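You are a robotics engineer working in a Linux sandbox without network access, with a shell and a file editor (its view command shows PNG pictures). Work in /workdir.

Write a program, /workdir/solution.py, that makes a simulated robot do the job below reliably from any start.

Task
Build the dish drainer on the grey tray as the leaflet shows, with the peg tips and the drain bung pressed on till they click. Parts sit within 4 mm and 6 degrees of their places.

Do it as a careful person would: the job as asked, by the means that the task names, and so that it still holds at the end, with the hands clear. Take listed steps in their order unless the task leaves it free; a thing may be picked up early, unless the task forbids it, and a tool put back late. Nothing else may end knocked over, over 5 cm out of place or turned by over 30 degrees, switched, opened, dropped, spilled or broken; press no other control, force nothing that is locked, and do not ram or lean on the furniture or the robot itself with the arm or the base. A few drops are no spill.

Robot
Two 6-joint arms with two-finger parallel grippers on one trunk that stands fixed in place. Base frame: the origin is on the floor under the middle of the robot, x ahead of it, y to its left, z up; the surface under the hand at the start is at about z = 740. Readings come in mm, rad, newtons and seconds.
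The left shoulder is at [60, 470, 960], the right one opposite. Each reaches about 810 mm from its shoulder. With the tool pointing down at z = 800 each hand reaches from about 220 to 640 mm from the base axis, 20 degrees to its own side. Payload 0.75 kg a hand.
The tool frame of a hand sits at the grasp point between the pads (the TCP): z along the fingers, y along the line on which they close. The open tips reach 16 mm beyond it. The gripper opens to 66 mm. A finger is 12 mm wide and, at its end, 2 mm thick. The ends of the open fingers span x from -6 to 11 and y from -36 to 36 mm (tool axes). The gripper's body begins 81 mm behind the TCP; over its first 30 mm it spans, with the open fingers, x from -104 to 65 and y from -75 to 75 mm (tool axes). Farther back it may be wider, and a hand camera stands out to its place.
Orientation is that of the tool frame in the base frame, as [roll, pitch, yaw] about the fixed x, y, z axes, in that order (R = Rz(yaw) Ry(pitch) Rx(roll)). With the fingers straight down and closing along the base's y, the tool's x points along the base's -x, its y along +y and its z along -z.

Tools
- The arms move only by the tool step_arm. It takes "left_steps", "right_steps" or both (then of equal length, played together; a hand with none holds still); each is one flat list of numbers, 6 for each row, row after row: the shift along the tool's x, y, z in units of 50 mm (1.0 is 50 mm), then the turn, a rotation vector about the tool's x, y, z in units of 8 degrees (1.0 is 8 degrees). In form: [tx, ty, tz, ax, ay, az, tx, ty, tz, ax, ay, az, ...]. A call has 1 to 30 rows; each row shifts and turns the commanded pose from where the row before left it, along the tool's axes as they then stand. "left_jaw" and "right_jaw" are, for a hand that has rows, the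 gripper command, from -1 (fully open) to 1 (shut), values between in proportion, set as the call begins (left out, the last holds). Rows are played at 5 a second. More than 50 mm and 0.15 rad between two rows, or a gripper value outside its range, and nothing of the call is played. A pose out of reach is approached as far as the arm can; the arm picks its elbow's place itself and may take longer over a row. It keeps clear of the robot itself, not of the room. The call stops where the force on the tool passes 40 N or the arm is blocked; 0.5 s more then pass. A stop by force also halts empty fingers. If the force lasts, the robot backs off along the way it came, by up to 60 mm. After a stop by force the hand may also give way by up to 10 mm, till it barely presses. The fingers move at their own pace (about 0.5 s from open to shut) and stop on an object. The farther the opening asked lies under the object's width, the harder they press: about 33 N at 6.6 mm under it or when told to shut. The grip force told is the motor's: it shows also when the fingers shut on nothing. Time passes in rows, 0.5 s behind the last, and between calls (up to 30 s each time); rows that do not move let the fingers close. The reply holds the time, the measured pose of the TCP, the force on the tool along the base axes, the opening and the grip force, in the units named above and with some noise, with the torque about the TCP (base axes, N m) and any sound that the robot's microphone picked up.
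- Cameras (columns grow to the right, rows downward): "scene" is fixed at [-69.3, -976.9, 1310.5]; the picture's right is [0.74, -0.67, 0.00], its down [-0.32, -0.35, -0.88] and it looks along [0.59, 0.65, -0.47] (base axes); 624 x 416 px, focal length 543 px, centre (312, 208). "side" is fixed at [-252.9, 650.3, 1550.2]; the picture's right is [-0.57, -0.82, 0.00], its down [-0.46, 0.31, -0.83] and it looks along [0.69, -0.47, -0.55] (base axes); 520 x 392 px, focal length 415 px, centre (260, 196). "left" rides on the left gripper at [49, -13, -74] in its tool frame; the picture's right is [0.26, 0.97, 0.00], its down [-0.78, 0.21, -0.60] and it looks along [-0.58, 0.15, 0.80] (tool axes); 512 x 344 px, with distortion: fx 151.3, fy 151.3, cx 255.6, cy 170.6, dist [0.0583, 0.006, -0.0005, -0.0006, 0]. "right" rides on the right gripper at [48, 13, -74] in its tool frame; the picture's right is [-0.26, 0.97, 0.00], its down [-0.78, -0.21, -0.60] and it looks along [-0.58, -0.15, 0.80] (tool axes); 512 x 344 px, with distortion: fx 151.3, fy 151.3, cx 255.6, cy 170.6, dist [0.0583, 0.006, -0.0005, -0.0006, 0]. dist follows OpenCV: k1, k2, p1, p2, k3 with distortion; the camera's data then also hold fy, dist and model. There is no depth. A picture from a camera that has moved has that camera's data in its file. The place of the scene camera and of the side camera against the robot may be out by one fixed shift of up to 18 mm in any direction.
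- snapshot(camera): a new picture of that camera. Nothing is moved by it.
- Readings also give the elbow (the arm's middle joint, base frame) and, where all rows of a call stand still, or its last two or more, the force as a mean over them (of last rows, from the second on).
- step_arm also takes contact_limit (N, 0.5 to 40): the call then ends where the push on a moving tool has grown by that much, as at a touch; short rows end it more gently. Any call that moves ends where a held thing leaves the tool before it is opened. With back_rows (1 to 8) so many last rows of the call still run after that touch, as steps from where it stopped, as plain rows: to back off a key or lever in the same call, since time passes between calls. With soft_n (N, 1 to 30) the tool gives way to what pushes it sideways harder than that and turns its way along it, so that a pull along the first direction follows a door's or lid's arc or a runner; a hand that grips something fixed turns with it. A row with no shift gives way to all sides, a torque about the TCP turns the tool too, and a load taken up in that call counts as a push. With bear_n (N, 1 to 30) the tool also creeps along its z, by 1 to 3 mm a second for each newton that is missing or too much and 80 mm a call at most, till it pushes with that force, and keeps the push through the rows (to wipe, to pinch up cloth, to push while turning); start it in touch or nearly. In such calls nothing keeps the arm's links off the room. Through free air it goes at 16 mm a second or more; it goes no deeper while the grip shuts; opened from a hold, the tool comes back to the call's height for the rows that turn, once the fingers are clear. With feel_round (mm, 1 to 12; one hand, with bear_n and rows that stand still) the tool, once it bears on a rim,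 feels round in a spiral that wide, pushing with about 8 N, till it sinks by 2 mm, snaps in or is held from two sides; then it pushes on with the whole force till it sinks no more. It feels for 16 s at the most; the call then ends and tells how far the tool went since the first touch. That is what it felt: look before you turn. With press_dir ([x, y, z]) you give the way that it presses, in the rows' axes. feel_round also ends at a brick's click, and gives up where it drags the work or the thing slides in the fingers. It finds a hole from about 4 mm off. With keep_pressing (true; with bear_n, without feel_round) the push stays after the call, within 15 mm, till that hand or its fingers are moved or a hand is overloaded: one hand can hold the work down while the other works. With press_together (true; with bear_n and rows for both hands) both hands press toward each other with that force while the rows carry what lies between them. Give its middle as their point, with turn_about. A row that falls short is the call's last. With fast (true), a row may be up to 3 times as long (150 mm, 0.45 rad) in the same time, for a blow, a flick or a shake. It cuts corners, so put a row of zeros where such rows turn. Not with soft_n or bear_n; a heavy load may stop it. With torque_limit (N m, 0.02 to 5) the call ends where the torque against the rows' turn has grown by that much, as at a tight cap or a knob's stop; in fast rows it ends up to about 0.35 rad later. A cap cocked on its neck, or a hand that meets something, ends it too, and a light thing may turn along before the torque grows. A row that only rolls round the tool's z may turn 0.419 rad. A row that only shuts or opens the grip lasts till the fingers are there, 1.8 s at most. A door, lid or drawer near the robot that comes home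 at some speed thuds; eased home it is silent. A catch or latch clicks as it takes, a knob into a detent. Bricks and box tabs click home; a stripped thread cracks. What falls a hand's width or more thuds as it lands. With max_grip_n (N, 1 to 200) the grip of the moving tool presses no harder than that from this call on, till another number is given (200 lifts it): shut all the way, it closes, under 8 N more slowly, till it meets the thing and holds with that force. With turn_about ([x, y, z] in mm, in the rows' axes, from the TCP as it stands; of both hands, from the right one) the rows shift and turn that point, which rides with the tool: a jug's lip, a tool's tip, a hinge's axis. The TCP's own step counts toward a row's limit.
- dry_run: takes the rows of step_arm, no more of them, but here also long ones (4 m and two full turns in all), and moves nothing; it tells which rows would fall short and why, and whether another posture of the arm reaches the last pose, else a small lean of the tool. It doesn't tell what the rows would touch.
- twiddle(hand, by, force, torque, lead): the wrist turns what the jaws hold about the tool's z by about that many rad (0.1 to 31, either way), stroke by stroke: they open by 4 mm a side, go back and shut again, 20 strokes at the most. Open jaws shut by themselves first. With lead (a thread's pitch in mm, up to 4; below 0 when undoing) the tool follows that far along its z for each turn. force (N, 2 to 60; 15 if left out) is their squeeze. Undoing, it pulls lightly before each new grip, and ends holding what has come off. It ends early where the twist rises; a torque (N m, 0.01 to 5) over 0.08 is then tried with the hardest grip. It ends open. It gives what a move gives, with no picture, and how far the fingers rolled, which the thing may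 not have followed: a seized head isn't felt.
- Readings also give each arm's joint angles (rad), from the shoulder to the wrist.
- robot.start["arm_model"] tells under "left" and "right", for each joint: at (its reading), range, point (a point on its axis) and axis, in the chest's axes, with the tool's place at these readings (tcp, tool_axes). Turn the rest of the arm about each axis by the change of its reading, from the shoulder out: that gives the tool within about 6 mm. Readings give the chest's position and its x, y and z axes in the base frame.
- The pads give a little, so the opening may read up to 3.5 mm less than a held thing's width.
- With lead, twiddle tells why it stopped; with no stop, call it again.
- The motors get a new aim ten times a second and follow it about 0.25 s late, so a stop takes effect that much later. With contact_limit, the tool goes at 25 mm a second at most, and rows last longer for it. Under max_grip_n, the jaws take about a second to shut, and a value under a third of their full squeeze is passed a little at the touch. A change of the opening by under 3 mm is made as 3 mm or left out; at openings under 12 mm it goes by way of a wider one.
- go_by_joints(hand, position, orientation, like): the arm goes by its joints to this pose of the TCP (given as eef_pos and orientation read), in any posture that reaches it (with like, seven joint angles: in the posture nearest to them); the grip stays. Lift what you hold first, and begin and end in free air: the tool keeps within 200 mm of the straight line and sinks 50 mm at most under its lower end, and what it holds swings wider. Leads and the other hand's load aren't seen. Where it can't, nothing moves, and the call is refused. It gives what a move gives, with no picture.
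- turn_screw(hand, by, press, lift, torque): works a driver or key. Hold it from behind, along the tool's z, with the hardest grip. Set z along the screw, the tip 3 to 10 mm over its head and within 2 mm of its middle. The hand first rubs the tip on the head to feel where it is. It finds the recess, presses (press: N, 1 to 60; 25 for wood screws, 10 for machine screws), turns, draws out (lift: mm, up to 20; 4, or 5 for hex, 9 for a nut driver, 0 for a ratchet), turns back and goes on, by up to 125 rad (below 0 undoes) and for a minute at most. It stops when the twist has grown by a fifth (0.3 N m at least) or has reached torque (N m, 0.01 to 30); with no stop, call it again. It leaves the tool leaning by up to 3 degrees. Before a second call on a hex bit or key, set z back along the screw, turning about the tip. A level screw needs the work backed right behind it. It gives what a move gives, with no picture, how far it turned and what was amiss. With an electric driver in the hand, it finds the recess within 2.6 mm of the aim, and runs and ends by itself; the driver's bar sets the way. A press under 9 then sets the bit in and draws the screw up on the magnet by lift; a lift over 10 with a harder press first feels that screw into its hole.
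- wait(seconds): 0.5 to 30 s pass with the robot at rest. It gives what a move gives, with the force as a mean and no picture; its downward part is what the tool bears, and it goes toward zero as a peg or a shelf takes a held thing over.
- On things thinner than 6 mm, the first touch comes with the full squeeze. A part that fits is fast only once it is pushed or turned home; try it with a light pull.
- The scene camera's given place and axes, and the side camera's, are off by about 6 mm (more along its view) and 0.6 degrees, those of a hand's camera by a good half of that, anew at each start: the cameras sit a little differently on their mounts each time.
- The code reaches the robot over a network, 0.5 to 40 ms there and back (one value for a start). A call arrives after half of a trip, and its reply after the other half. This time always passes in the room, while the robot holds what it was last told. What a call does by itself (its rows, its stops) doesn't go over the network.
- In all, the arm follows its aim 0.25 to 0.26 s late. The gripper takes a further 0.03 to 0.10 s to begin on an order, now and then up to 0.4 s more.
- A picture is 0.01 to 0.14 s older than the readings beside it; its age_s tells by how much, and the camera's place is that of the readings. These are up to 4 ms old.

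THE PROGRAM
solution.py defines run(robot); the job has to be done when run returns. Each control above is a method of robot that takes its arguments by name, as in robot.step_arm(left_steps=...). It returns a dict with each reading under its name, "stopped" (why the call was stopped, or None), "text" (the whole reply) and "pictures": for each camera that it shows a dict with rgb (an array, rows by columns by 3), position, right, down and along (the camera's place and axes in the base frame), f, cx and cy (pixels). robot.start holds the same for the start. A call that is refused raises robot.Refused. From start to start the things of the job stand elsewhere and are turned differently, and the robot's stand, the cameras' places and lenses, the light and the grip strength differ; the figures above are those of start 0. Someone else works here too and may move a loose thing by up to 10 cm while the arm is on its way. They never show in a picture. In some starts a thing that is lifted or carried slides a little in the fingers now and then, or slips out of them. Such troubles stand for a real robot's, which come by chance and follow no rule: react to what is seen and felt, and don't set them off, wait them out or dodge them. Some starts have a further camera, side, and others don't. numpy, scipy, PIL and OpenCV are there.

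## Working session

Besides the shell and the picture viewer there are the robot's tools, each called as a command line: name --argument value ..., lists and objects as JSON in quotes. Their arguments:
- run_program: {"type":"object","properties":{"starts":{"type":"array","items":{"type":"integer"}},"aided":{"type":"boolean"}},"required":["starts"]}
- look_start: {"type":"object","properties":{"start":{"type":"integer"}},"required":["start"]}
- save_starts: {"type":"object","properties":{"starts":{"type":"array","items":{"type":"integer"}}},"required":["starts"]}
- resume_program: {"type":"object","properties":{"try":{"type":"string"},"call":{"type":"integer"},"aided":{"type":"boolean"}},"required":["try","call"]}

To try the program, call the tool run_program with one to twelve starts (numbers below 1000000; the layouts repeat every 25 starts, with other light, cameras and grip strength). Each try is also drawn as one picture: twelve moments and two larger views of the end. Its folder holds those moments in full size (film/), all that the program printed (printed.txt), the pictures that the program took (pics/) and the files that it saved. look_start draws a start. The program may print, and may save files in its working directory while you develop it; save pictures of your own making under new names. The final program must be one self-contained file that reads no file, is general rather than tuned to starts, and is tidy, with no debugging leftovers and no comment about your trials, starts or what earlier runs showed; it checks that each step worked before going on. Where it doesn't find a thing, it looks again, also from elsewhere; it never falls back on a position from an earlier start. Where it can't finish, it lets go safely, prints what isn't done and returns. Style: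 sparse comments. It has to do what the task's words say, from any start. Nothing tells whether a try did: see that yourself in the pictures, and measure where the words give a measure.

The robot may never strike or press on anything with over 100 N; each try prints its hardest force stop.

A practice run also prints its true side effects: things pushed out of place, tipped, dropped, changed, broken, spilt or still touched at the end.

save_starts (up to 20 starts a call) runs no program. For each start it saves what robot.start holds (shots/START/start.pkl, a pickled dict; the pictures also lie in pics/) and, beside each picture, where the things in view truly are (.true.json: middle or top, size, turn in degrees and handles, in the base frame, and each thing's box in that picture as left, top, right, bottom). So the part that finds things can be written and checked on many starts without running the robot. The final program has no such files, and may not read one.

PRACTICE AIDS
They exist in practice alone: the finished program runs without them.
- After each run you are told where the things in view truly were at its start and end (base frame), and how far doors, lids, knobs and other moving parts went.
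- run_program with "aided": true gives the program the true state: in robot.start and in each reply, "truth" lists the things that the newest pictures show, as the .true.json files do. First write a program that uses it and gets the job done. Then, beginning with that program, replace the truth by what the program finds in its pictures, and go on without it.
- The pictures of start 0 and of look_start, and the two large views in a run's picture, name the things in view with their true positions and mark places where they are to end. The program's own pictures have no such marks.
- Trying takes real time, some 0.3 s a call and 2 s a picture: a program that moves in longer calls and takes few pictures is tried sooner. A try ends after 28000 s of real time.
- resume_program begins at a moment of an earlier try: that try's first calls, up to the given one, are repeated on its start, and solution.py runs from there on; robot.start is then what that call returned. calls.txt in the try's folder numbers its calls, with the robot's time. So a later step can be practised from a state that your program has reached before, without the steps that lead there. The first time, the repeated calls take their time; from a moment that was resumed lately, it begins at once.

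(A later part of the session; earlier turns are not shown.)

```bash
cd /workdir; cat dev/src/j_moves.py dev/src/i_plan.py
```

```text
SWEEPS = {'right': [((-176, -280, 240), 0, 0, 0), ((-86, -250, 210), 15, 15, 0), ((-86, -110, 230), 70, 25, 60),
                    ((-245, -200, 190), 30, 0, 0), ((-255, -400, 190), 0, 0, 0), ((-136, -380, 160), -80, 10, -60),
                    ((-250, -600, 190), -20, 0, 0), ((-46, -560, 190), 20, 15, 0), ((20, -700, 190), 0, 20, -10),
                    ((-190, -680, 160), 0, 15, -90)],
          'left': [((-176, 80, 250), 0, 0, 0), ((-96, 80, 230), -30, 25, -30), ((-226, 0, 210), -70, 10, -70),
                   ((-255, -60, 200), -10, 0, 0), ((-156, 170, 210), 50, 20, -20), ((-250, 130, 180), 0, 0, 0)]}
SQUEEZE = {'tip': 6, 'bung': 7, 'cup': 9}
SLIDE = [3, 0.3, 3, 0.02, 0.12, 0.02]
CREEP = np.array([0.1, 0.05, 0.1, 0.003, 0.015, 0.003])
NUDGE = [3, 3, 0.3, 0.002, 0.002, 0.025]


class Setback(Exception):
    """A step did not work and is to be tried afresh."""


class Mover(Planner):
    """Single moves, looks and searches."""

    def checked(self, arm, reply):
        """Notices a lost load and a stopped move."""
        thing = arm.held
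        if thing and arm.width < 0.4 * arm.grip.width:
            self.let_go(arm)
            thing.lost = True
            raise Setback(f'the {thing.kind} slipped out')
        if reply['stopped']:
            raise Setback('a move was stopped')

    def travel(self, arm, T, opening=None):
        for care in (1, 0.4, 0.1):
            path = self.route(arm, arm.links.solve(T), max(arm.width, opening or 0), care)
            if path:
                return self.checked(arm, arm.follow(path, opening))
        raise Setback('no clear way')

    def glide(self, arm, T, step=12):
        self.checked(arm, arm.follow(arm.line(arm.T, T, step)))

    def jaws(self, arm, opening, force=200):
        return arm.play(arm.aim[None], opening, max_grip_n=force)

    def park(self, arm):
        home = hand_pose((300, arm.links.shoulder[1], 1060))
        if norm(arm.T[:3, 3] - home[:3, 3]) > 60:
            self.travel(arm, home, None if arm.held else OPEN)

    def make_room(self, arm, point):
        """Parks the other arm if it is near the point."""
        other = self.other(arm)
        if np.sign(other.links.shoulder[1]) * (other.T[1, 3] - point[1]) < 330:
            self.park(other)

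    def take_up(self, arm, thing, grip):
        """Enters in the map that the shut fingers hold the thing."""
        ideal, pinch = inv(grip.T), EZ * grip.depth
        local = inv(arm.T) @ thing.T @ nearest_turn(thing, arm.T @ ideal).T
        slide = pinch - carry(ideal @ inv(local), pinch)
        thing.attach(arm, pose(slide * [1, 0, 1]) @ ideal, [1, 0.6, 1, 0.03, 0.04, 0.03], pinch)
        arm.held, arm.grip, arm.misses = thing, grip, 0
        self.handled.add(thing.kind)

    def let_go(self, arm):
        """Enters in the map that the held thing is loose again."""
        thing, arm.held = arm.held, None
        local, thing.shape = inv(self.mat.T) @ thing.T, SHAPES[thing.kind]
        thing.attach(self.mat, local, [1.5, 1.5, 1.5, 0.02, 0.02, 0.02], local[:3, 3])

    def refit(self, view, thing, sigma):
        """Fits a thing that may have shifted, with all on it: where it was, or farther off if that matches clearly better."""
        things, before = self.family([thing]), self.save()
        self.fit(view, things)
        plain, fitted, results = quality(things), self.save(), [(t.match, t.shown) for t in things]
        if plain > 0.9 and thing.parent not in self.arms:
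            return
        self.restore(before)
        thing.loosen(sigma)
        if not self.register(view, things, 1.15, max(plain + 0.07, 0.66), 1 + (plain < 0.8)):
            self.restore(fitted if plain > 0.55 else before)
            for t, result in zip(things, results):
                t.match, t.shown = result

    def amiss(self, thing, least, showing=0):
        """If enough of a thing and all on it should have shown in the last picture, and did not match."""
        things = self.family([thing])
        return sum(t.shown for t in things) >= showing and quality(things) < least

    def look(self, arm, *unsure):
        """Corrects the map by a new picture. Loose things that no longer match are sought nearby, or else noted as lost."""
        view = arm.snapshot()
        self.tray.loosen([0.15, 0.15, 0, 0, 0, 0.0007])
        for thing in self.things:
            thing.match = thing.shown = 0
            if thing.parent in self.arms and thing.kind in SQUEEZE:
                thing.shape = squeezed(thing.kind, min(thing.parent.width / thing.parent.grip.width + 0.07, 1))
        known = [self.mat] + self.known(self.family(unsure))
        before = self.save()
        self.fit(view, known)
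        odd = [t for t in known if t.parent is self.mat and self.amiss(t, 0.58, 14 + t.shape.size / 8)
               and norm(middle(t) - view.camera.T[:3, 3]) < 250 + t.shape.size / 2]
        if odd:
            self.restore(before)
            self.fit(view, [t for t in known if t not in self.family(odd)])
        for thing in odd + list(unsure):
            self.refit(view, thing, SLIDE if thing.parent in self.arms else NUDGE)
        for thing in odd:
            thing.lost = self.amiss(thing, 0.5)
        return view

    def tour(self, arm, poses, look):
        """Goes to those poses that it can, and returns what look gives at each."""
        views = []
        for T in poses:
            T = arm.links.tool(arm.nearest(T))
            try:
                self.make_room(arm, T[:3, 3])
                if strain(arm, T) < NEVER and self.scene(arm).gap(loaded(arm, OPEN), T) > 15:
                    self.travel(arm, T, None if arm.held else OPEN)
                    views.append(look())
            except Setback:
                self.back_off(arm)
        return views

    def sweep(self, arm, scatter, look):
        """Pictures of the arm's side of the mat."""
        jitter = scatter * self.random.normal(size=(len(SWEEPS[arm.hand]), 3))
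        return self.tour(arm, [hand_pose(carry(self.mat.T, np.add(place, (20 * x, 40 * y, 0))), yaw + 40 * turn, lean, toward)
                               for (place, yaw, lean, toward), (x, y, turn) in zip(SWEEPS[arm.hand], jitter)], look)

    def views_of(self, point, distance, count, *unsure):
        """Frozen views of a point from different sides, taken by the arm that is best placed."""
        arm = min(self.arms, key=lambda arm: norm(point - arm.links.shoulder) + 120 * bool(arm.held))
        bearing = np.arctan2(*(point - arm.links.shoulder)[1::-1]) / DEG
        poses, scene, body = [], self.scene(), loaded(arm, OPEN)
        for turn in self.random.uniform(-15, 15) + np.array([0, -55, 55, -25, 25, -90, 90]):
            for lean, far in itertools.product((8, 25, 42), (0, 50, 100)):
                T = hand_pose(point, bearing + turn, lean, bearing + turn / 2) @ pose((-28, 0, -distance - far))
                if len(poses) < count and strain(arm, T) < 8 and scene.gap(body, T) > 20 and T[2, 3] > 800:
                    poses.append(T)
                    break
        return self.tour(arm, poses, lambda: self.freeze(self.look(arm, *unsure)))

    def confirm(self, thing, views):
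        """Takes close pictures of where a lost thing seems to be, and tells if it is there."""
        point, thing.lost = middle(thing), True
        close = self.views_of(point, 45 + 0.45 * thing.shape.size, 2)
        views += close
        reach = 25 + 0.7 * thing.shape.size
        mosaic = Mosaic(close, point - reach, point + reach, cell_for(thing))
        thing.lost = not close or self.find(thing, mosaic, 1.05 if thing.kind in SNAPPING else 0.85) < 0.66
        return not thing.lost

    def search_in(self, thing, views, low, high, mosaic=None):
        """Seeks a lost thing in the views; what is small or not plain is checked from close by."""
        for _ in range(3):
            fitness = self.find(thing, mosaic or Mosaic(views, low, high, cell_for(thing)))
            thing.lost, mosaic = fitness < 0.85 or thing.kind in SNAPPING, None
            if not thing.lost or fitness < 0.3 or self.confirm(thing, views):
                break
        return not thing.lost

    def locate(self, thing):
        """Finds a lost thing: near where it was, or else anywhere."""
        point, reach = np.r_[middle(thing)[:2], MAT_Z], 130 + 0.6 * thing.shape.size
        views = self.views_of(point, 130 + 0.2 * thing.shape.size, 3)
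        if views and self.search_in(thing, views, point - reach, point + reach):
            return True
        for arm in self.arms:
            views += self.sweep(arm, 1, lambda: self.freeze(self.look(arm)))
        return self.search_in(thing, views, self.mat.T[:2, 3] + SEARCH_LOW, self.mat.T[:2, 3] + SEARCH_HIGH)

    def back_off(self, arm):
        """Gets a hand out of touch after a mishap."""
        arm.anchor()
        if self.scene(arm).gap(loaded(arm, arm.width), arm.T) < 12:
            goal = raised(arm.T, 35) if arm.held else arm.T @ BACK
            arm.follow(arm.line(arm.T, arm.links.tool(arm.nearest(goal)), 10))
            arm.anchor()

    def survey(self):
        """Learns the errors of both arms and finds all parts."""
        self.find_bench()
        pictures = {}
        for arm in self.arms:
            arm.anchor()
        for arm in self.arms:
            pictures[arm] = self.sweep(arm, 0, arm.snapshot)
            self.find_mount(arm, pictures[arm])
            self.calibrate(arm, pictures[arm], [self.mat, self.holder])

        def views(things):
            return [view for arm in self.arms for view in self.calibrate(arm, pictures[arm], things)]

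        low, high = self.mat.T[:2, 3] + SEARCH_LOW, self.mat.T[:2, 3] + SEARCH_HIGH
        frozen = views([self.mat, self.holder])
        self.tray = self.unseen('tray')
        if self.search_in(self.tray, frozen, low, high) or self.locate(self.tray):
            self.tray.loosen([2, 2, 0, 0, 0, 0.01])
            frozen = views(self.family([self.mat]))
        mosaic = Mosaic(list(frozen), low, high)
        for kind, count in LOOSE.items():
            for _ in range(count):
                self.search_in(self.unseen(kind), frozen, low, high, mosaic)

    def unseen(self, kind):
        thing = Thing(self, kind, self.mat, pose((-120, -350, 0)), np.ones(6))
        thing.lost = True
        return thing


def cell_for(thing):
    return 4 if thing.kind in ('tray', 'holder') else 2.5
PLAY = 13.0
BACK = pose(-EZ * 45)
NEVER = 1e3
CRUISE_Z = 850
WAYS = [(pose([EZ * up, -EZ * back]), wanted, most) for up, back, wanted, most in (
    (0, 0, 5, NEVER), (0, 20, 7, NEVER), (20, 0, 10, NEVER), (0, 45, 12, NEVER), (60, 0, 18, 4), (50, 45, 18, 4))]


@functools.lru_cache(None)
def hand_solid(opening):
    return Solid(hand_parts(opening))


def blindness(arm, kind, grip):
    """How far out, in mm, the foot of a thing that is held so may still be after a look."""
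    marks, mount, pinch = SHAPES[kind].marks, arm.camera.local, EZ * grip.depth
    back = inv(grip.T @ mount)
    seen, pixels, normals, weight, _ = arm.lens.trace(marks, back)
    weight *= ~hidden(0 * EZ, seen, hand_parts(grip.width, inv(mount), 2)[1:] + [placed(kind, back, -0.3)])
    push = arm.lens.pushes(seen, pixels, normals) @ mount[:3, :3].T
    rows = np.hstack([push, cross(carry(mount, seen) - pinch, push)])
    rows -= weight @ rows / (weight.sum() + 3)
    cov = inv(np.diag(1 / np.square([2, 0.5, 2, 0.04, 0.06, 0.04])) + rows.T * weight @ rows / 1.6 ** 2)
    feet = carry(inv(grip.T), marks[marks[:, 2] < 1, :3][::4]) - pinch
    moves = [grip.T[:2, :3] @ np.hstack([np.eye(3), cross(np.eye(3), foot).T]) for foot in feet]
    return np.sqrt(max(np.trace(move @ cov @ move.T) for move in moves))


def clumsiness(arm, kind, grip):
    """The cost of a grip for fitting a thing: its foot has to be seen, and a push must not turn it in the fingers."""
    if 'rail' in kind:
        return 0
    lever = norm(carry(grip.T, EZ * grip.depth)[:2])
    edge_on = max(1 - abs((grip.T @ arm.camera.local)[1, 3]) / 24, 0) if kind == 'hoop' else 0
    return min(12 * max(blindness(arm, kind, grip) - (0.65 if kind == 'hoop' else 1.25), 0) ** 2, 30) + (lever / 22) ** 2 + 8 * edge_on


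@functools.lru_cache(None)
def usual_clumsiness(arm, kind):
    return [clumsiness(arm, kind, grip) for grip in GRIPS[kind]]


def make_grips(kind, depth, spots, rolls, leans, plays=(PLAY,)):
    """Ways to pinch a thing. A spot is a point, the axis round which the hand may roll, the width there and a cost."""
    grips, body = [], Solid([placed(kind, pose())])
    for (point, axis, width, cost), roll, lean, play in itertools.product(spots, rolls, leans, plays):
        T = pose(point, np.multiply(axis, roll * DEG)) @ pose(turn=EY * lean * DEG) @ DOWN @ pose(-EZ * depth)
        opening = min(width + play, OPEN)
        if min(body.gap(hand_solid(opening), T @ pose(-EZ * back)) for back in (0, 15)) > 1.5 and body.gap(hand_solid(width), T) > -1:
            slant = min(abs(lean), 180 - abs(lean))
            cost += (PLAY - play) / 3 + (slant / (45 if kind in SNAPPING else 60)) ** 2 + max(lean, 0) / 60 * (lean < 90) + (kind == 'hoop') * (roll / 35) ** 2
            grips.append(SimpleNamespace(T=T, width=width, opening=opening, cost=cost, depth=depth))
    return grips


def round_grips(kind, depth, *spots):
    return make_grips(kind, depth, [(EZ * z, EX, width, cost) for z, width, cost in spots], [0], range(-165, 181, 15),
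                      (PLAY, PLAY / 2) if kind in SNAPPING else (PLAY,))


def rail_grips(kind, width, height):
    return [grip for depth, cost in ((9, 0), (13, 1), (17.5, 2.5)) for grip in make_grips(
        kind, depth, [((x, 0, height / 2), EX, width, cost + (x / 45) ** 2) for x in (0, -30, 30, -60, 60)],
        (0, 90, 180, 270), range(-45, 46, 15))]


HOOP_SPOTS = [((0, 0, 88), EX, 6, 0)] + [spot for side in (1, -1) for spot in (
    ((18 * side, 0, 88), EX, 6, 0.3), ((41.2 * side, 0, 81.2), unit(EX - EZ * side), 6, 1.0), ((48 * side, 0, 52), EZ, 6, 1.5))]
GRIPS = {'hoop rail': rail_grips('hoop rail', 22, 22), 'peg rail': rail_grips('peg rail', 26, 24),
         'hoop': make_grips('hoop', 7, HOOP_SPOTS, (0, -20, 20, -40, 40, -60, 60), range(-75, 76, 15))
         + make_grips('hoop', 14.8, HOOP_SPOTS, (-90, 90), range(-45, 46, 15)),
         'peg': round_grips('peg', 9, (102, 12, 0.8), (72, 12, 0.4), (44, 12, 0)) + round_grips('peg', 12, (85, 12, 3), (50, 12, 3)),
         'tip': round_grips('tip', 11, (8, 20, 0), (11, 20, 0.6)), 'bung': round_grips('bung', 11.5, (17.5, 12, 0), (7, 24, 3)),
         'cup': round_grips('cup', 8, (56, 56, 0), (40, 56, 0.3)), 'strainer': round_grips('strainer', 11, (84, 16, 0))}
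TURNS = {kind: pose(turn=EZ * np.linspace(0, FULL, 2 if kind in ('hoop', 'hoop rail', 'peg rail') else 24, endpoint=False)[:, None])
         for kind in GRIPS}
MEETINGS = pose(np.array(list(itertools.product((340, 420), (-50, 0, 50), (950, 1010))))[np.arange(900) % 12],
                Rotation.random(900, random_state=1).as_rotvec())
MAT_SPOTS = np.array([(x, y, 0.0) for x in range(-215, 40, 35) for y in range(-700, 100, 35)])
HOLDER_SPOTS = np.array([(-87, y, 22.0) for y in (-70, 0, 70)])
STOPS = {kind: [(ways[0][0], yaw) for yaw in ((0, np.pi / 2) if 'rail' in kind else (0,))]
         + [(ways[-1][0], yaw) for yaw in (np.arange(4) * np.pi / 2 if kind in SNAPPING else ())] for kind, ways in RESTS.items()}


def nearest_turn(thing, T):
    """The turn about its own axis that leaves a thing as it is and brings pose T nearest to its pose."""
    yaw = np.arctan2(*(inv(T) @ thing.T)[1::-1, 0])
    return pose(turn=EZ * (yaw if len(TURNS[thing.kind]) > 2 else np.pi * np.round(yaw / np.pi)))


def strain(arm, tools):
    """How awkward tool poses are for an arm; NEVER if it cannot take them."""
    links = arm.links
    q = links.solve(tools)
    reach = norm(tools[..., :3, 3] - tools[..., :3, 2] * links.palm - links.shoulder)
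    spare = np.minimum(q - links.low, links.high - q).min(-1)
    cost = (np.maximum(reach - 520, 0) / 60) ** 2 + (np.maximum(0.5 - spare, 0) / 0.35) ** 2 + 0.1 * q[..., 3] ** 2 + 0.04 * q[..., 5] ** 2
    return np.where((reach < 597) & (spare > 0.1), cost + (np.maximum(reach - 585, 0) / 6) ** 2, NEVER)


def loaded(arm, opening):
    return Solid(hand_parts(opening) + ([placed(arm.held.kind, arm.held.local)] if arm.held else []))


def present_grip(arm):
    return SimpleNamespace(**{**vars(arm.grip), 'T': inv(arm.held.local)})


def crowding(gap, wanted=5, most=NEVER):
    return most if gap < 1.2 else 1.25 * max(1 - gap / wanted, 0) ** 2


def raised(T, height):
    return pose(EZ * height) @ T


class Planner(World):
    """Finds grips, hand-overs and routes that keep clear of everything."""
    whim = 0  # chance share in the costs, so that a failed plan is not made again

    def scene(self, arm=None, without=()):
        """All that the arm could touch; with no arm, all but the hands and their loads."""
        loads = [a.held for a in self.arms if arm in (a, None)]
        things = [t for t in self.things if t.margin < 0 and t not in loads and t not in without and not t.lost]
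        hands = [part for other in self.arms if arm not in (other, None) for part in other.parts()]
        return Solid(things + hands + [placed('room', self.mat.T), placed('stand', pose())])

    def offers(self, arm, thing, T, rise, grips=None, besides=0):
        """For each grip on the thing at pose T: what it costs the arm, besides other costs, and the tool's best pose."""
        grips, scene = grips or GRIPS[thing.kind], self.scene(without=[thing])
        tools = T @ TURNS[thing.kind] @ np.array([grip.T for grip in grips])[:, None]
        awkward = np.max([strain(arm, t) for t in (tools, tools @ BACK, raised(tools, rise))], 0) + NEVER * (tools[..., 2, 2] > -0.2)
        awkward += np.reshape(besides, (-1, 1))
        costs, best = np.full(len(grips), NEVER), tools[:, 0].copy()
        for i, grip in enumerate(grips):
            for j in np.argsort(awkward[i]):
                tool, cost = tools[i, j], awkward[i, j]
                if cost >= costs[i]:
                    break
                for way, wanted, most in WAYS:
                    if cost < costs[i]:
                        cost += crowding(scene.gap(hand_solid(grip.opening), way[0] @ tool @ way[1]), wanted, most)
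                if cost < costs[i]:
                    costs[i], best[i] = cost, tool
        return costs + [grip.cost for grip in grips] + self.whim * self.random.random(len(grips)), best

    def passes(self, kind, giver, holds, giving, taking):
        """Yields hand-overs, cheapest pairs of grips first: cost, the giver's grip's number, and how the thing is passed."""
        grips, turns, scene = GRIPS[kind], TURNS[kind][::1 + (len(TURNS[kind]) > 2)], self.scene()
        taker = self.other(giver)
        mine, theirs = np.argsort(giving)[:min((giving < NEVER).sum(), 60)], np.argsort(taking)[:min((taking < NEVER).sum(), 60)]
        if not len(mine) or not len(theirs):
            return
        between = inv(np.array([holds[i].T for i in mine]))[:, None, None] @ turns @ np.array([grips[k].T for k in theirs])[:, None]
        costs = giving[mine, None, None] + taking[theirs, None] + 2 * np.maximum(between[..., 2, 2] + 0.3, 0) ** 2
        costs += NEVER * (between[..., 2, 2] > 0.5)
        for flat in np.argsort(costs, axis=None)[:min((costs < NEVER).sum(), 1500)]:
            at = np.unravel_index(flat, costs.shape)
            i, k = mine[at[0]], theirs[at[1]]
            gap = hand_solid(holds[i].opening).gap(hand_solid(grips[k].opening), between[at])
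            if gap < 3:
                continue
            first = MEETINGS @ pose(-between[at][:3, 3] / 2)
            second = first @ between[at]
            awkward = sum(np.maximum(strain(arm, t), strain(arm, t @ BACK)) for arm, t in ((giver, first), (taker, second)))
            awkward += 0.5 * (1 - (first @ inv(holds[i].T))[:, 2, 2])
            for j in np.argsort(awkward)[:min((awkward < NEVER).sum(), 4)]:
                load = Solid(hand_parts(OPEN) + [placed(kind, inv(holds[i].T))])
                if min(scene.gap(load, first[j]), scene.gap(hand_solid(OPEN), second[j])) > 25:
                    passing = SimpleNamespace(taker=taker, grip=grips[k], giving=first[j], taking=second[j])
                    yield costs[at] + awkward[j] + max(14 - gap, 0) ** 2 / 60, i, passing
                    break

    def setting(self, arm, thing, goal, rise, grips=None):
        """As offers, for a goal into which the thing has to be fitted."""
        besides = [clumsiness(arm, thing.kind, grip) for grip in grips] if grips else usual_clumsiness(arm, thing.kind)
        return self.offers(arm, thing, goal, rise, grips, besides)[0]

    def plan(self, thing, goal, rise):
        """The cheapest way to get the thing to the goal: who takes it how, and a first hand-over or stop if needed."""
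        setting = {arm: self.setting(arm, thing, goal, rise) for arm in self.arms}
        holder = next((arm for arm in self.arms if arm.held is thing), None)
        starts = [SimpleNamespace(arm=holder, grips=[present_grip(holder)], costs=np.zeros(1), tools=[holder.T])] if holder else [
            SimpleNamespace(arm=arm, grips=GRIPS[thing.kind], costs=costs, tools=tools)
            for arm in self.arms for costs, tools in [self.offers(arm, thing, thing.T, 30)] if costs.min() < NEVER]
        best = SimpleNamespace(cost=NEVER)
        for enough, ways in ((0, self.straight), (5, self.passed), (9, self.relayed), (20, self.passed_twice), (40, self.cleared)):
            for start in starts if best.cost > enough else ():
                for cost, i, more in ways(thing, start, goal, rise, setting):
                    if cost < best.cost:
                        best = SimpleNamespace(cost=cost, arm=start.arm, grip=start.grips[i], tool=start.tools[i], **more)
        return best if best.cost < NEVER else None

    def straight(self, thing, start, goal, rise, setting):
        arm = start.arm
        onward = self.setting(arm, thing, goal, rise, start.grips) + 12 * arm.misses if arm.held else setting[arm]
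        yield (start.costs + onward).min(), np.argmin(start.costs + onward), {}

    def passed(self, thing, start, goal, rise, setting):
        other = self.other(start.arm)
        if thing.kind not in ('tip', 'bung'):
            for cost, i, passing in itertools.islice(self.passes(thing.kind, start.arm, start.grips, start.costs, setting[other]), 20):
                yield cost + 3, i, dict(passing=passing)

    def passed_twice(self, thing, start, goal, rise, setting):
        own = np.array([grip.cost for grip in GRIPS[thing.kind]])
        if thing.kind not in ('tip', 'bung'):
            for cost, i, passing in itertools.islice(self.passes(thing.kind, start.arm, start.grips, start.costs, own), 12):
                for back in itertools.islice(self.passes(thing.kind, passing.taker, [passing.grip], np.zeros(1), setting[start.arm]), 1):
                    yield cost + back[0] + 6, i, dict(passing=passing)

    def spots(self, thing):
        """Places on the mat and on the packing block, and the room that the thing would have round it at each."""
        low, high = carry(self.mat.T, MAT_SPOTS), carry(self.holder.T, HOLDER_SPOTS)
        others = Solid(self.known([thing]))
        room = np.r_[others.distance(low + EZ * 3), Solid(self.known([thing, self.holder])).distance(high + EZ * 3)]
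        spots = np.vstack([low, high])
        return spots, np.minimum(room, 0.7 * others.distance(spots + EZ * 75)) - norm(np.ptp(thing.shape.probes[:, :2], axis=0)) / 2

    def relayed(self, thing, start, goal, rise, setting):
        """Ways that lay the thing down at a free spot, from where either arm goes on."""
        spots, room = self.spots(thing)
        for taker in self.arms if thing.kind not in ('hoop', 'peg') else ():
            far = np.max([norm(spots - arm.links.shoulder) for arm in (start.arm, taker)], 0).clip(480) - room.clip(0, 60)
            for j in np.argsort(np.where(room > 25, far, np.inf))[:3] if setting[taker].min() < NEVER else ():
                bearing = np.arctan2(*(spots[j] - taker.links.shoulder)[1::-1])
                for T in [pose(spots[j], EZ * (bearing + yaw)) @ rest for rest, yaw in STOPS[thing.kind]]:
                    costs = self.offers(start.arm, thing, T, 30, start.grips, start.costs)[0]
                    if costs.min() < NEVER:
                        onward = self.offers(taker, thing, T, 30, None, setting[taker])[0]
                        yield costs.min() + onward.min() + 4, np.argmin(costs), dict(stop=T)

    def cleared(self, thing, start, goal, rise, setting):
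        """Ways that only get the thing out into the open."""
        spots, room = self.spots(thing)
        far = norm(spots - start.arm.links.shoulder).clip(480) - room.clip(0, 60)
        for j in np.argsort(np.where(room > 15, far, np.inf))[:2] if min(map(min, setting.values())) < NEVER else ():
            for (rest, _), yaw in itertools.product(RESTS[thing.kind], range(0, 360, 60)):
                T = pose(spots[j], EZ * yaw * DEG) @ rest
                costs = self.offers(start.arm, thing, T, 30, start.grips, start.costs)[0]
                yield costs.min() + 35, np.argmin(costs), dict(stop=T)

    def route(self, arm, goal, opening, care):
        """Joint angles that lead the hand and its load to the goal's, clear of the scene, or None."""
        body, scene, links = loaded(arm, opening), self.scene(arm), arm.links
        ends = links.tool(np.array([arm.q, goal]))
        room = [min(scene.gap(body, T), 25) for T in ends]

        def lowest(tools):
            return (carry(tools, body.probes[:, :3])[..., 2] - body.probes[:, 3]).min(-1)

        def clear(path):
            tools = links.tool(np.array(path))
            away = norm(tools[:, :3, 3] - ends[:, None, :3, 3])
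            aside = norm(tools[:, :2, 3] - ends[:, None, :2, 3])
            high = lowest(tools) > np.minimum((lowest(ends)[:, None] + 0.7 * care * aside - 25).min(0), CRUISE_Z)
            needed = np.minimum((np.array(room)[:, None] + 0.2 * care * (away - 25).clip(0) - 3).min(0), 6 + 16 * care)
            return high.all() and all(scene.gap(body, T) > least for T, least in zip(tools, needed))

        def stops(T, q):
            vias = [(up + back, arm.nearest(raised(T, up) @ pose(-EZ * back)))
                    for up, back in ((50, 0), (40, 50), (100, 0), (90, 70), (160, 30), (140, 120), (230, 100))]
            vias += [(200 + 500 * lift, q - np.eye(6)[1] * lift) for lift in (0.2, 0.45)]
            return [(0, q)] + [(cost, via) for cost, via in vias if strain(arm, links.tool(via)) < NEVER and clear(arm.swing(q, via, 15))]

        if clear(arm.swing(arm.q, goal, 15)):
            return arm.swing(arm.q, goal)
        pairs = itertools.product(stops(ends[0], arm.q), stops(ends[1], goal))
        for (_, a), (_, b) in sorted(pairs, key=lambda pair: pair[0][0] + pair[1][0])[1:]:
            if clear(arm.swing(a, b, 15)):
                return [q for start, end in ((arm.q, a), (a, b), (b, goal)) if start is not end for q in arm.swing(start, end)]
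```

```bash
cd /workdir; cat dev/src/h_world.py dev/src/f_arm.py dev/src/g_solid.py
```

```text
DOWN = pose(turn=EY * np.pi)
HOOP_SLOTS = [pose((0, y, 4)) for y in range(-85, 86, 34)]
PEG_SLOTS = [pose((-126, y, 4)) for y in (-65, 0, 65)]
LOOSE = {'cup': 1, 'strainer': 1, 'peg rail': 1, 'hoop rail': 2, 'tip': 3, 'bung': 1}
SEARCH_LOW, SEARCH_HIGH = np.array([-360, -860]), np.array([190, 230])


def hand_pose(place, yaw=0, lean=0, toward=0):
    """The tool pointing down, turned by yaw and then leaning its tip toward a bearing; in degrees."""
    axis = np.array([np.sin(toward * DEG), -np.cos(toward * DEG), 0])
    return pose(place, axis * lean * DEG) @ pose(turn=EZ * yaw * DEG) @ DOWN


def middle(thing):
    return carry(thing.T, thing.shape.middle)


def spine(kind):
    """Points well inside a thing."""
    return SHAPES[kind].middle + np.linspace(-70, 70, 5)[:, None] * EX * ('rail' in kind) + EZ * 43 * (kind == 'hoop')


def inside(T, points, low, high):
    """How far inside a rectangle of a level frame the points lie."""
    local = (points[..., :2] - T[:2, 3]) @ T[:2, :2]
    return np.minimum(local - low, high - local).min(-1)


class World(Chart):
    """The map of the robot, the bench and the parts."""

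    def __init__(self, robot):
        super().__init__()
        self.robot, self.arms, self.handled, self.clicks = robot, [], set(), 0
        self.left, self.right = self.arms = [Arm(self, hand) for hand in ('left', 'right')]
        self.mat = self.holder = self.tray = None

    def picture(self, camera):
        return self.robot.snapshot(camera=camera)['pictures'][camera]

    def call(self, tool, **arguments):
        reply = getattr(self.robot, tool)(**arguments)
        self.clicks += 'snap' in reply['text']
        for arm in self.arms:
            arm.read(reply)
        return reply

    def other(self, arm):
        return self.left if arm is self.right else self.right

    def parts(self, kind):
        return [thing for thing in self.things if thing.kind == kind]

    def family(self, things):
        """The things and all that rests on them."""
        carried = [t for t in self.things if t.parent in things and t not in things and not t.lost]
        return self.family(list(things) + carried) if carried else list(things)

    def known(self, without=()):
        """The loose things whose places are known."""
        found = self.family([self.mat] + [arm.held for arm in self.arms if arm.held])
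        return [t for t in found[1:] if t not in without]

    def on_mat(self, points):
        return inside(self.mat.T, points, (D.mat_x0, D.mat_y0), (D.mat_x1, D.mat_y1))

    def over_tray(self, points):
        return inside(self.tray.T, points, (-D.rim_x, -D.rim_y), (D.rim_x, D.rim_y)) > 0

    def find_bench(self):
        picture = self.picture('scene')
        view = View(picture, SimpleNamespace(T=camera_pose(picture)))
        T = Mosaic([view], (100, -950), (850, 550), 5).seek('bench', *RESTS['bench'][0], MAT_Z, 1)[0][1]
        self.mat = Thing(self, 'mat', None, T, [15, 15, 1, 0.0005, 0.0005, 0.015])
        self.holder = Thing(self, 'holder', self.mat, pose(), [0.7, 0.7, 0.1, 0.0005, 0.0005, 0.003])
        for kind, slots in (('hoop', HOOP_SLOTS), ('peg', PEG_SLOTS)):
            for T in slots:
                Thing(self, kind, self.holder, T, [0.5, 0.5, 0.2, 0.01, 0.01, 0.005])

    def freeze(self, view):
        """A view to seek things in: what the known things explain is left out."""
        shown = self.visible(view, [self.mat] + self.known())
        return view.frozen(self.mat, np.vstack([view.trace(marks, inv(view.camera.T) @ t.T)[1] for t, marks in shown.items()]))

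    def calibrate(self, arm, views, things):
        """Learns an arm's errors from pictures it has taken, and returns those that agree with the map, frozen."""
        now, agreed = arm.reading, []
        for view in views:
            arm.turn_to(view.reading)
            if self.register(view, things):
                agreed.append(view)
        frozen = []
        for view in agreed:
            arm.turn_to(view.reading)
            self.fit(view, things, spreads=(1.5, 1, 1), keep=False)
            frozen.append(self.freeze(view))
        arm.turn_to(now)
        return frozen

    def find_mount(self, arm, views):
        """Places the hand camera by the fingers, which stay sharp in the mean of its pictures."""
        view = copy.copy(views[0])
        view.rgb = sum(v.rgb / len(views) for v in views)
        return self.register(view, arm.fingers, good=1, least=0.55, tries=4)

    def best_views(self, thing, views, T, count):
        """The views that show most of a thing at that pose, and how much of it each would show."""
        shown = [2 * view.trace(thing.shape.marks[::2], inv(view.camera.T) @ T)[3].sum() for view in views]
        return {views[i]: shown[i] for i in np.argsort(shown)[::-1][:count] if shown[i] > 4}

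    def judge(self, thing, views, T, tilt=0, parent=None):
        """Fits a thing near a guessed pose, and tells how well it matches."""
        sigma = [2.5, 2.5, 0.3, 0.001, 0.001, 0.03] + np.array([7, 7, 22, 1, 1, 0.3]) * tilt
        back = inv((parent or self.mat).T)
        thing.attach(parent or self.mat, back @ T, sigma, carry(back @ T, thing.shape.middle))
        results, views = [], self.best_views(thing, views, T, 4)
        for view in views:
            moved = self.search(view, [thing], 700) if tilt and not results else None
            self.fit(view, [thing], moved, (3, 2, 1.5, 1))
            results.append(copy.copy(thing))
        return quality(results) * min(sum(result.shown for result in results) / (0.5 * sum(views.values()) + 1e-6), 1)

    def guesses(self, kind, mosaic, others):
        """Poses in which the mosaic may show a thing of that kind, the likeliest first, with a doubt for each."""
        if kind not in mosaic.guesses:
            mosaic.guesses[kind] = [
                [(score, 0.08 * (number > 0) + 0.04 * (height > 0), self.top_outward(kind, T))
                 for score, T in mosaic.seek(kind, rest, span, self.mat.T[2, 3] + height, 10, allowed) if score > 0]
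                for number, (rest, span) in enumerate(RESTS[kind]) for height, allowed in self.floors(kind, mosaic.grid)]
        ranked = []
        for peaks in mosaic.guesses[kind]:
            free = [peak for peak in peaks if others.distance(carry(peak[2], spine(kind))).min() > 2]
            ranked += [(0.03 * rank + doubt * (1 + ('rail' in kind)) - score, doubt, T) for rank, (score, doubt, T) in enumerate(free)]
        return [entry[1:] for entry in sorted(ranked, key=lambda entry: entry[0])]

    def floors(self, kind, grid):
        """The heights at which things can lie, and where."""
        on_table = (inside(self.mat.T, grid, (-305, -1200), (600, 1200)) > 0) & (kind not in ('tray', 'holder'))
        floors = [(0, self.on_mat(grid) > -15), (TABLE_Z - MAT_Z, on_table & (self.on_mat(grid) < 25))]
        if kind in self.handled:
            on_tray = self.over_tray(grid)
            floors += [(5, on_tray), (22, inside(self.holder.T, grid, (D.ho_x0, -D.ho_y), (D.ho_x1, D.ho_y)) > 0), (27, on_tray)]
        return [(height, allowed) for height, allowed in floors if allowed.any()]

    def top_outward(self, kind, T):
        """A rail on its side is taken to have rolled off the mat."""
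        flipped = 'rail' in kind and np.diff(self.on_mat(carry(T, np.outer([-20, 40], EZ))))[0] > 1
        return T @ spin(EX * np.pi, SHAPES[kind].middle) if flipped and T[2, 2] < 0.5 else T

    def postures(self, thing, views, T):
        """Out of all the ways a round thing can lean, the likeliest at the place of pose T, with a doubt for each."""
        point, views = carry(T, thing.shape.middle), self.best_views(thing, views, T, 3)
        shifts = np.mgrid[-6:7, -6:7, :1].reshape(3, -1).T * (1.2 + thing.shape.size / 30)
        found = []
        for (height, _), (rest, doubt) in itertools.product(self.floors(thing.kind, point[None]), LEANS[thing.kind]) if views else ():
            T = pose((*point[:2], self.mat.T[2, 3] + height)) @ rest
            votes, shown = map(sum, zip(*(view.votes(thing.kind, T, shifts, 1.6) for view in views)))
            found.append((votes.max() / (shown + 3) - doubt / 2, doubt, pose(shifts[votes.argmax()]) @ T))
        chosen = []
        for _, doubt, T in sorted(found, key=lambda entry: -entry[0]):
            if len(chosen) < 7 and all(T[:3, 2] @ other[:3, 2] < 0.95 or norm(T[:3, 3] - other[:3, 3]) > 7 for _, other in chosen):
                chosen.append((doubt, T))
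        return chosen

    def find(self, thing, mosaic, enough=0.8):
        """Seeks a lost thing in all the ways it can lie, and leaves it where it matches best; returns how well."""
        others, results = Solid(self.known(self.family([thing])) + [placed('room', self.mat.T)]), []

        def weigh(doubt, T, tilt=0, parent=None):
            score = self.judge(thing, mosaic.views, T, tilt, parent) - doubt
            free = parent or others.distance(carry(thing.T, spine(thing.kind))).min() > 0
            results.append((score * bool(free), thing.T, self.save()))

        def best():
            return max(results, key=lambda result: result[0])

        weigh(0, thing.T, 0.01, None if thing.parent is self.mat else thing.parent)
        for i, guess in enumerate(self.guesses(thing.kind, mosaic, others)[:10]):
            if i < 3 or best()[0] < 0.9:
                weigh(*guess)
        places = []
        for _, T, _ in sorted(results, key=lambda result: -result[0]) if thing.kind not in ('tray', 'holder') else ():
            if len(places) < 3 and all(norm(carry(T, thing.shape.middle) - carry(other, thing.shape.middle)) > 15 for other in places):
                places.append(T)
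                if best()[0] < 0.95:
                    weigh(0.04 + 0.06 * (thing.kind not in ROUND) + 0.06 * (T[2, 2] < 0.8), T, 0.2)
        for T in places:
            for doubt, leaning in self.postures(thing, mosaic.views, T) if thing.kind in ROUND and best()[0] < enough else ():
                weigh(doubt, leaning, 0.08)
            enough = min(enough, 0.8)
        self.restore(best()[2])
        thing.loosen([1, 1, 0, 0, 0, 0.01])
        return best()[0]
OFFSETS = np.array([15, 10, 10, 45, 25, 50]) * 1e-3
WANDER = 1.2e-3
SAG = np.array([0, 2.72, 1.45, 12, 10, 0]) * 1e-3
FRICTION, LOAD_FRICTION = np.array([2.7, 6.8, 8.8, 3.4, 5, 2.8]) * 1e-3, np.array([0, 1.58, 0, 0, 0, 0]) * 1e-3
GIVE = np.array([6, 4, 3.3, 23, 9, 60]) * 1e-3
OPEN = 66.0


def camera_pose(picture):
    return from_axes(picture['position'], picture['right'], picture['down'], picture['along'])


def eased(length, step):
    """Shares of a way for rows that start and end gently."""
    count = int(length / step) + 1 + (length > 0.5 * step) + (length > 2 * step)
    speed = np.minimum(np.minimum(np.arange(count), np.arange(count)[::-1]) + 1, 3)
    return np.cumsum(speed) / speed.sum()


class Arm:
    """An arm as a frame of the map, which holds what has to be added to the joint readings."""

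    def __init__(self, world, hand):
        start = world.robot.start
        self.world, self.hand, self.links = world, hand, Links(start, hand)
        self.states, self.errors = world.allot(12), np.zeros(12)
        world.reset(self.states, np.r_[OFFSETS, [WANDER] * 6])
        self.aim = self.reading = self.links.angles(start, hand)
        self.held, self.grip, self.misses, self.turning, self.trim = None, None, 0, np.zeros(6), np.zeros(6)
        picture = world.picture(hand)
        self.mount = inv(read_pose(start, hand)) @ camera_pose(picture)
        self.camera = Frame(world, self, self.mount, [3.5] * 3 + [0.008] * 3)
        self.lens = View(picture, self.camera)
        self.fingers = [Thing(world, kind, self, pose(), [0.1, 0.2, 0.1] + [0.001] * 3) for kind in ('finger+', 'finger-')]
        self.fingers[0].margin = self.fingers[1].margin = 1.5
        self.width = 0
        world.owners += [self, self.camera]
        self.read(start)

    @property
    def bias(self):
        return self.errors[:6] + self.errors[6:]

    def correct(self, change):
        self.errors = self.errors + change
        self.q = self.reading + self.bias
        self.T = self.links.tool(self.q)
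        self.joint_twists = None

    def twists(self):
        if self.joint_twists is None:
            self.joint_twists = np.tile(self.links.twists(self.q), 2)
        result = np.zeros((6, len(self.world.cov)))
        result[:, self.states] = self.joint_twists
        return result

    def turn_to(self, reading):
        """Takes new joint readings; the part of the errors that goes with the posture fades."""
        kept, cov, states = np.exp(-norm(reading - self.reading) / 0.6), self.world.cov, self.states[6:]
        cov[states, :] *= kept
        cov[:, states] *= kept
        cov[states, states] += WANDER ** 2 * (1 - kept ** 2)
        self.reading = reading
        self.correct(np.r_[np.zeros(6), self.errors[6:] * (kept - 1)])

    def read(self, reply):
        self.turn_to(self.links.angles(reply, self.hand))
        for finger, side in zip(self.fingers, (1, -1)):
            finger.local = pose(EY * side * (reply[self.hand + '_width'] - self.width) / 2) @ finger.local
        self.width = reply[self.hand + '_width']
        self.force = np.array(reply.get(self.hand + '_mean force', reply[self.hand + '_ft_force']))

    def snapshot(self):
        picture = self.world.picture(self.hand)
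        self.turn_to(self.links.refine(self.reading, camera_pose(picture) @ inv(self.mount)))
        view = View(picture, self.camera)
        view.reading, view.fingers, view.blockers = self.reading, self.fingers, self.world.other(self).parts(4)
        return view

    def parts(self, margin=0):
        return hand_parts(self.width, self.T, margin) + [placed('forearm', self.links.chain(self.q)[2], margin)]

    def aim_for(self, q, turning):
        """The joint command that brings the arm to q against its sag and its friction."""
        load = self.links.weight_torques(q)
        return q - self.bias - SAG * load + (FRICTION + LOAD_FRICTION * np.abs(load)) * np.tanh(turning / 7e-4)

    def push_for(self, force, at):
        """What to add to the joint command for the arm to press with that force at that point."""
        return GIVE * (self.links.twists(self.q).T @ np.r_[force, np.cross(at, force)]) * 1e-3

    def jump(self, aim):
        """Sets the joint command outright, for short moves that have to be exact."""
        T = self.links.tool(aim)
        try:
            reply = self.world.call('go_by_joints', hand=self.hand, position=T[:3, 3].tolist(),
                                    orientation=Rotation.from_matrix(T[:3, :3]).as_euler('xyz').tolist(),
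                                    like=np.insert(aim * self.links.signs, 2, 0).tolist())
        except self.world.robot.Refused:
            return self.play(np.linspace(self.aim, aim, 4)[[1, 2, 3, 3]])
        self.aim = aim
        return reply

    def anchor(self, T=None):
        """Makes the command known again, and lets the arm rest where it is, or at a pose close to that."""
        self.jump(self.aim_for(self.q if T is None else self.links.solve(T), np.zeros(6)))

    def settle(self, T, back):
        """Comes to a pose from a little way back, so that every joint ends turning one known way, and learns the miss."""
        q = self.links.solve(T)
        ahead = q - self.links.solve(pose(back) @ T)
        self.turning = np.where(ahead < 0, -1.0, 1.0)
        self.jump(self.aim_for(q - self.turning * np.maximum(np.abs(ahead), 0.003), -self.turning))
        self.advance(T)
        self.trim = np.clip(self.trim + q - self.q, -0.015, 0.015)

    def advance(self, T, extra=0):
        """Goes on the way it settled."""
        return self.jump(self.aim_for(self.links.solve(T), self.turning) + self.trim + extra)

    def bear_along(self, poses, forces, at):
        """Goes on from a touch through the poses, pressing at a point with a force for each."""
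        aims, path = [], self.links.solve(np.array(poses))
        for last, q, force in zip(path, path[1:], forces):
            self.turning = np.where(np.abs(q - last) > 1e-3, np.sign(q - last), self.turning)
            aims.append(self.aim_for(q, self.turning) + self.trim + self.push_for(force, at))
        return self.play(np.array(aims))

    def play(self, aims, opening=None, **options):
        """Sends joint commands as rows; a stop ends it."""
        if opening is not None:
            options[self.hand + '_jaw'] = float(np.clip(1 - 2 * opening / OPEN, -1, 1))
        aims = np.vstack([np.linspace(a, b, int(self.span(a, b) / 42) + 2)[1:] for a, b in zip([self.aim, *aims], aims)])
        for first in range(0, len(aims), 30):
            poses = self.links.tool(np.vstack([self.aim, aims[first:first + 30]]))
            steps = inv(poses[:-1]) @ poses[1:]
            rows = np.hstack([steps[:, :3, 3] / 50, rotvec(steps) / (8 * DEG)]).round(6)
            reply = self.world.call('step_arm', **{self.hand + '_steps': rows.ravel().tolist()}, **options)
            self.aim = aims[first:first + 30][-1]
            if reply['stopped']:
                break
        return reply

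    def follow(self, path, opening=None, rest=1, **options):
        """Goes through true joint angles, one row each."""
        aims, last, turning, self.trim = [], self.q, np.zeros(6), np.zeros(6)
        for q in path:
            turning = q - last if (q != last).any() else turning
            aims.append(self.aim_for(q, turning))
            last = q
        return self.play(np.array(aims + aims[-1:] * rest), opening, **options)

    def nearest(self, T):
        """Joint angles for the pose, or for one near it that is within easy reach."""
        way = T[:3, 3] - T[:3, 2] * self.links.palm - self.links.shoulder
        q = self.links.solve(pose(-unit(way) * max(norm(way) - 585, 0)) @ T)
        return np.clip(q, self.links.low + 0.11, self.links.high - 0.11)

    def span(self, start, end):
        """How far the tool goes between two postures; a turn counts as its arc at 300 mm."""
        poses = self.links.tool(np.linspace(start, end, 13))
        steps = inv(poses[:-1]) @ poses[1:]
        return 12 * max(norm(steps[:, :3, 3]).max(), 300 * norm(rotvec(steps)).max())

    def swing(self, start, end, step=34):
        """Joint angles on the straight way between two postures."""
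        return list(start + (end - start) * eased(max(self.span(start, end), 150 * np.abs(end - start).max()), step)[:, None])

    def line(self, start, end, step=20):
        """Joint angles on the straight way between two tool poses."""
        shift, turn = offset(start, end)
        shares = eased(max(norm(shift), 300 * norm(turn)), step)
        return list(self.links.solve(np.array([blend(start, end, share) for share in shares])))
class Solid:
    """Some placed shapes as one body, for telling how far it is from others."""

    def __init__(self, things):
        rods, planes, probes = [np.zeros((0, 7))], [], [np.zeros((0, 4))]
        for thing in things:
            T, shape = thing.T, thing.shape
            rods.append(np.c_[carry(T, shape.rods[:, :3]), carry(T, shape.rods[:, 3:6]), shape.rods[:, 6]])
            planes += [hull @ inv(T) for hull in shape.hulls]
            probes.append(np.c_[carry(T, shape.probes[:, :3]), shape.probes[:, 3]])
        rods, self.probes = np.vstack(rods), np.vstack(probes).astype(np.float32)
        self.centres, self.radii = ((rods[:, :3] + rods[:, 3:6]) / 2).astype(np.float32), rods[:, 6].astype(np.float32)
        self.halves, self.axes = norm(rods[:, :3] - self.centres).astype(np.float32), unit(rods[:, :3] - self.centres).astype(np.float32)
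        self.planes = np.vstack(planes + [[0, 0, 0, 999]]).astype(np.float32)
        self.firsts = np.cumsum([0] + [len(hull) for hull in planes])

    def distance(self, points):
        points = points.astype(np.float32)
        result = np.maximum.reduceat(self.planes[:, :3] @ points.T + self.planes[:, 3:], self.firsts).min(0)
        if len(self.radii):
            along = points @ self.axes.T - dot(self.centres, self.axes)
            square = dot(points, points)[:, None] - 2 * points @ self.centres.T + dot(self.centres, self.centres) - along ** 2
            result = np.minimum(result, np.maximum(np.sqrt(np.abs(square)) - self.radii, np.abs(along) - self.halves).min(1))
        return result

    def gap(self, other, T):
        """The distance to another solid that is carried by T."""
        theirs, ours = carry(T, other.probes[:, :3]), self.probes
        ours = ours[((ours[:, :3] > theirs.min(0) - 30) & (ours[:, :3] < theirs.max(0) + 30)).all(1)]
        return min((self.distance(theirs) - other.probes[:, 3]).min(),
                   (other.distance(carry(inv(T), ours[:, :3])) - ours[:, 3]).min(initial=99))
```

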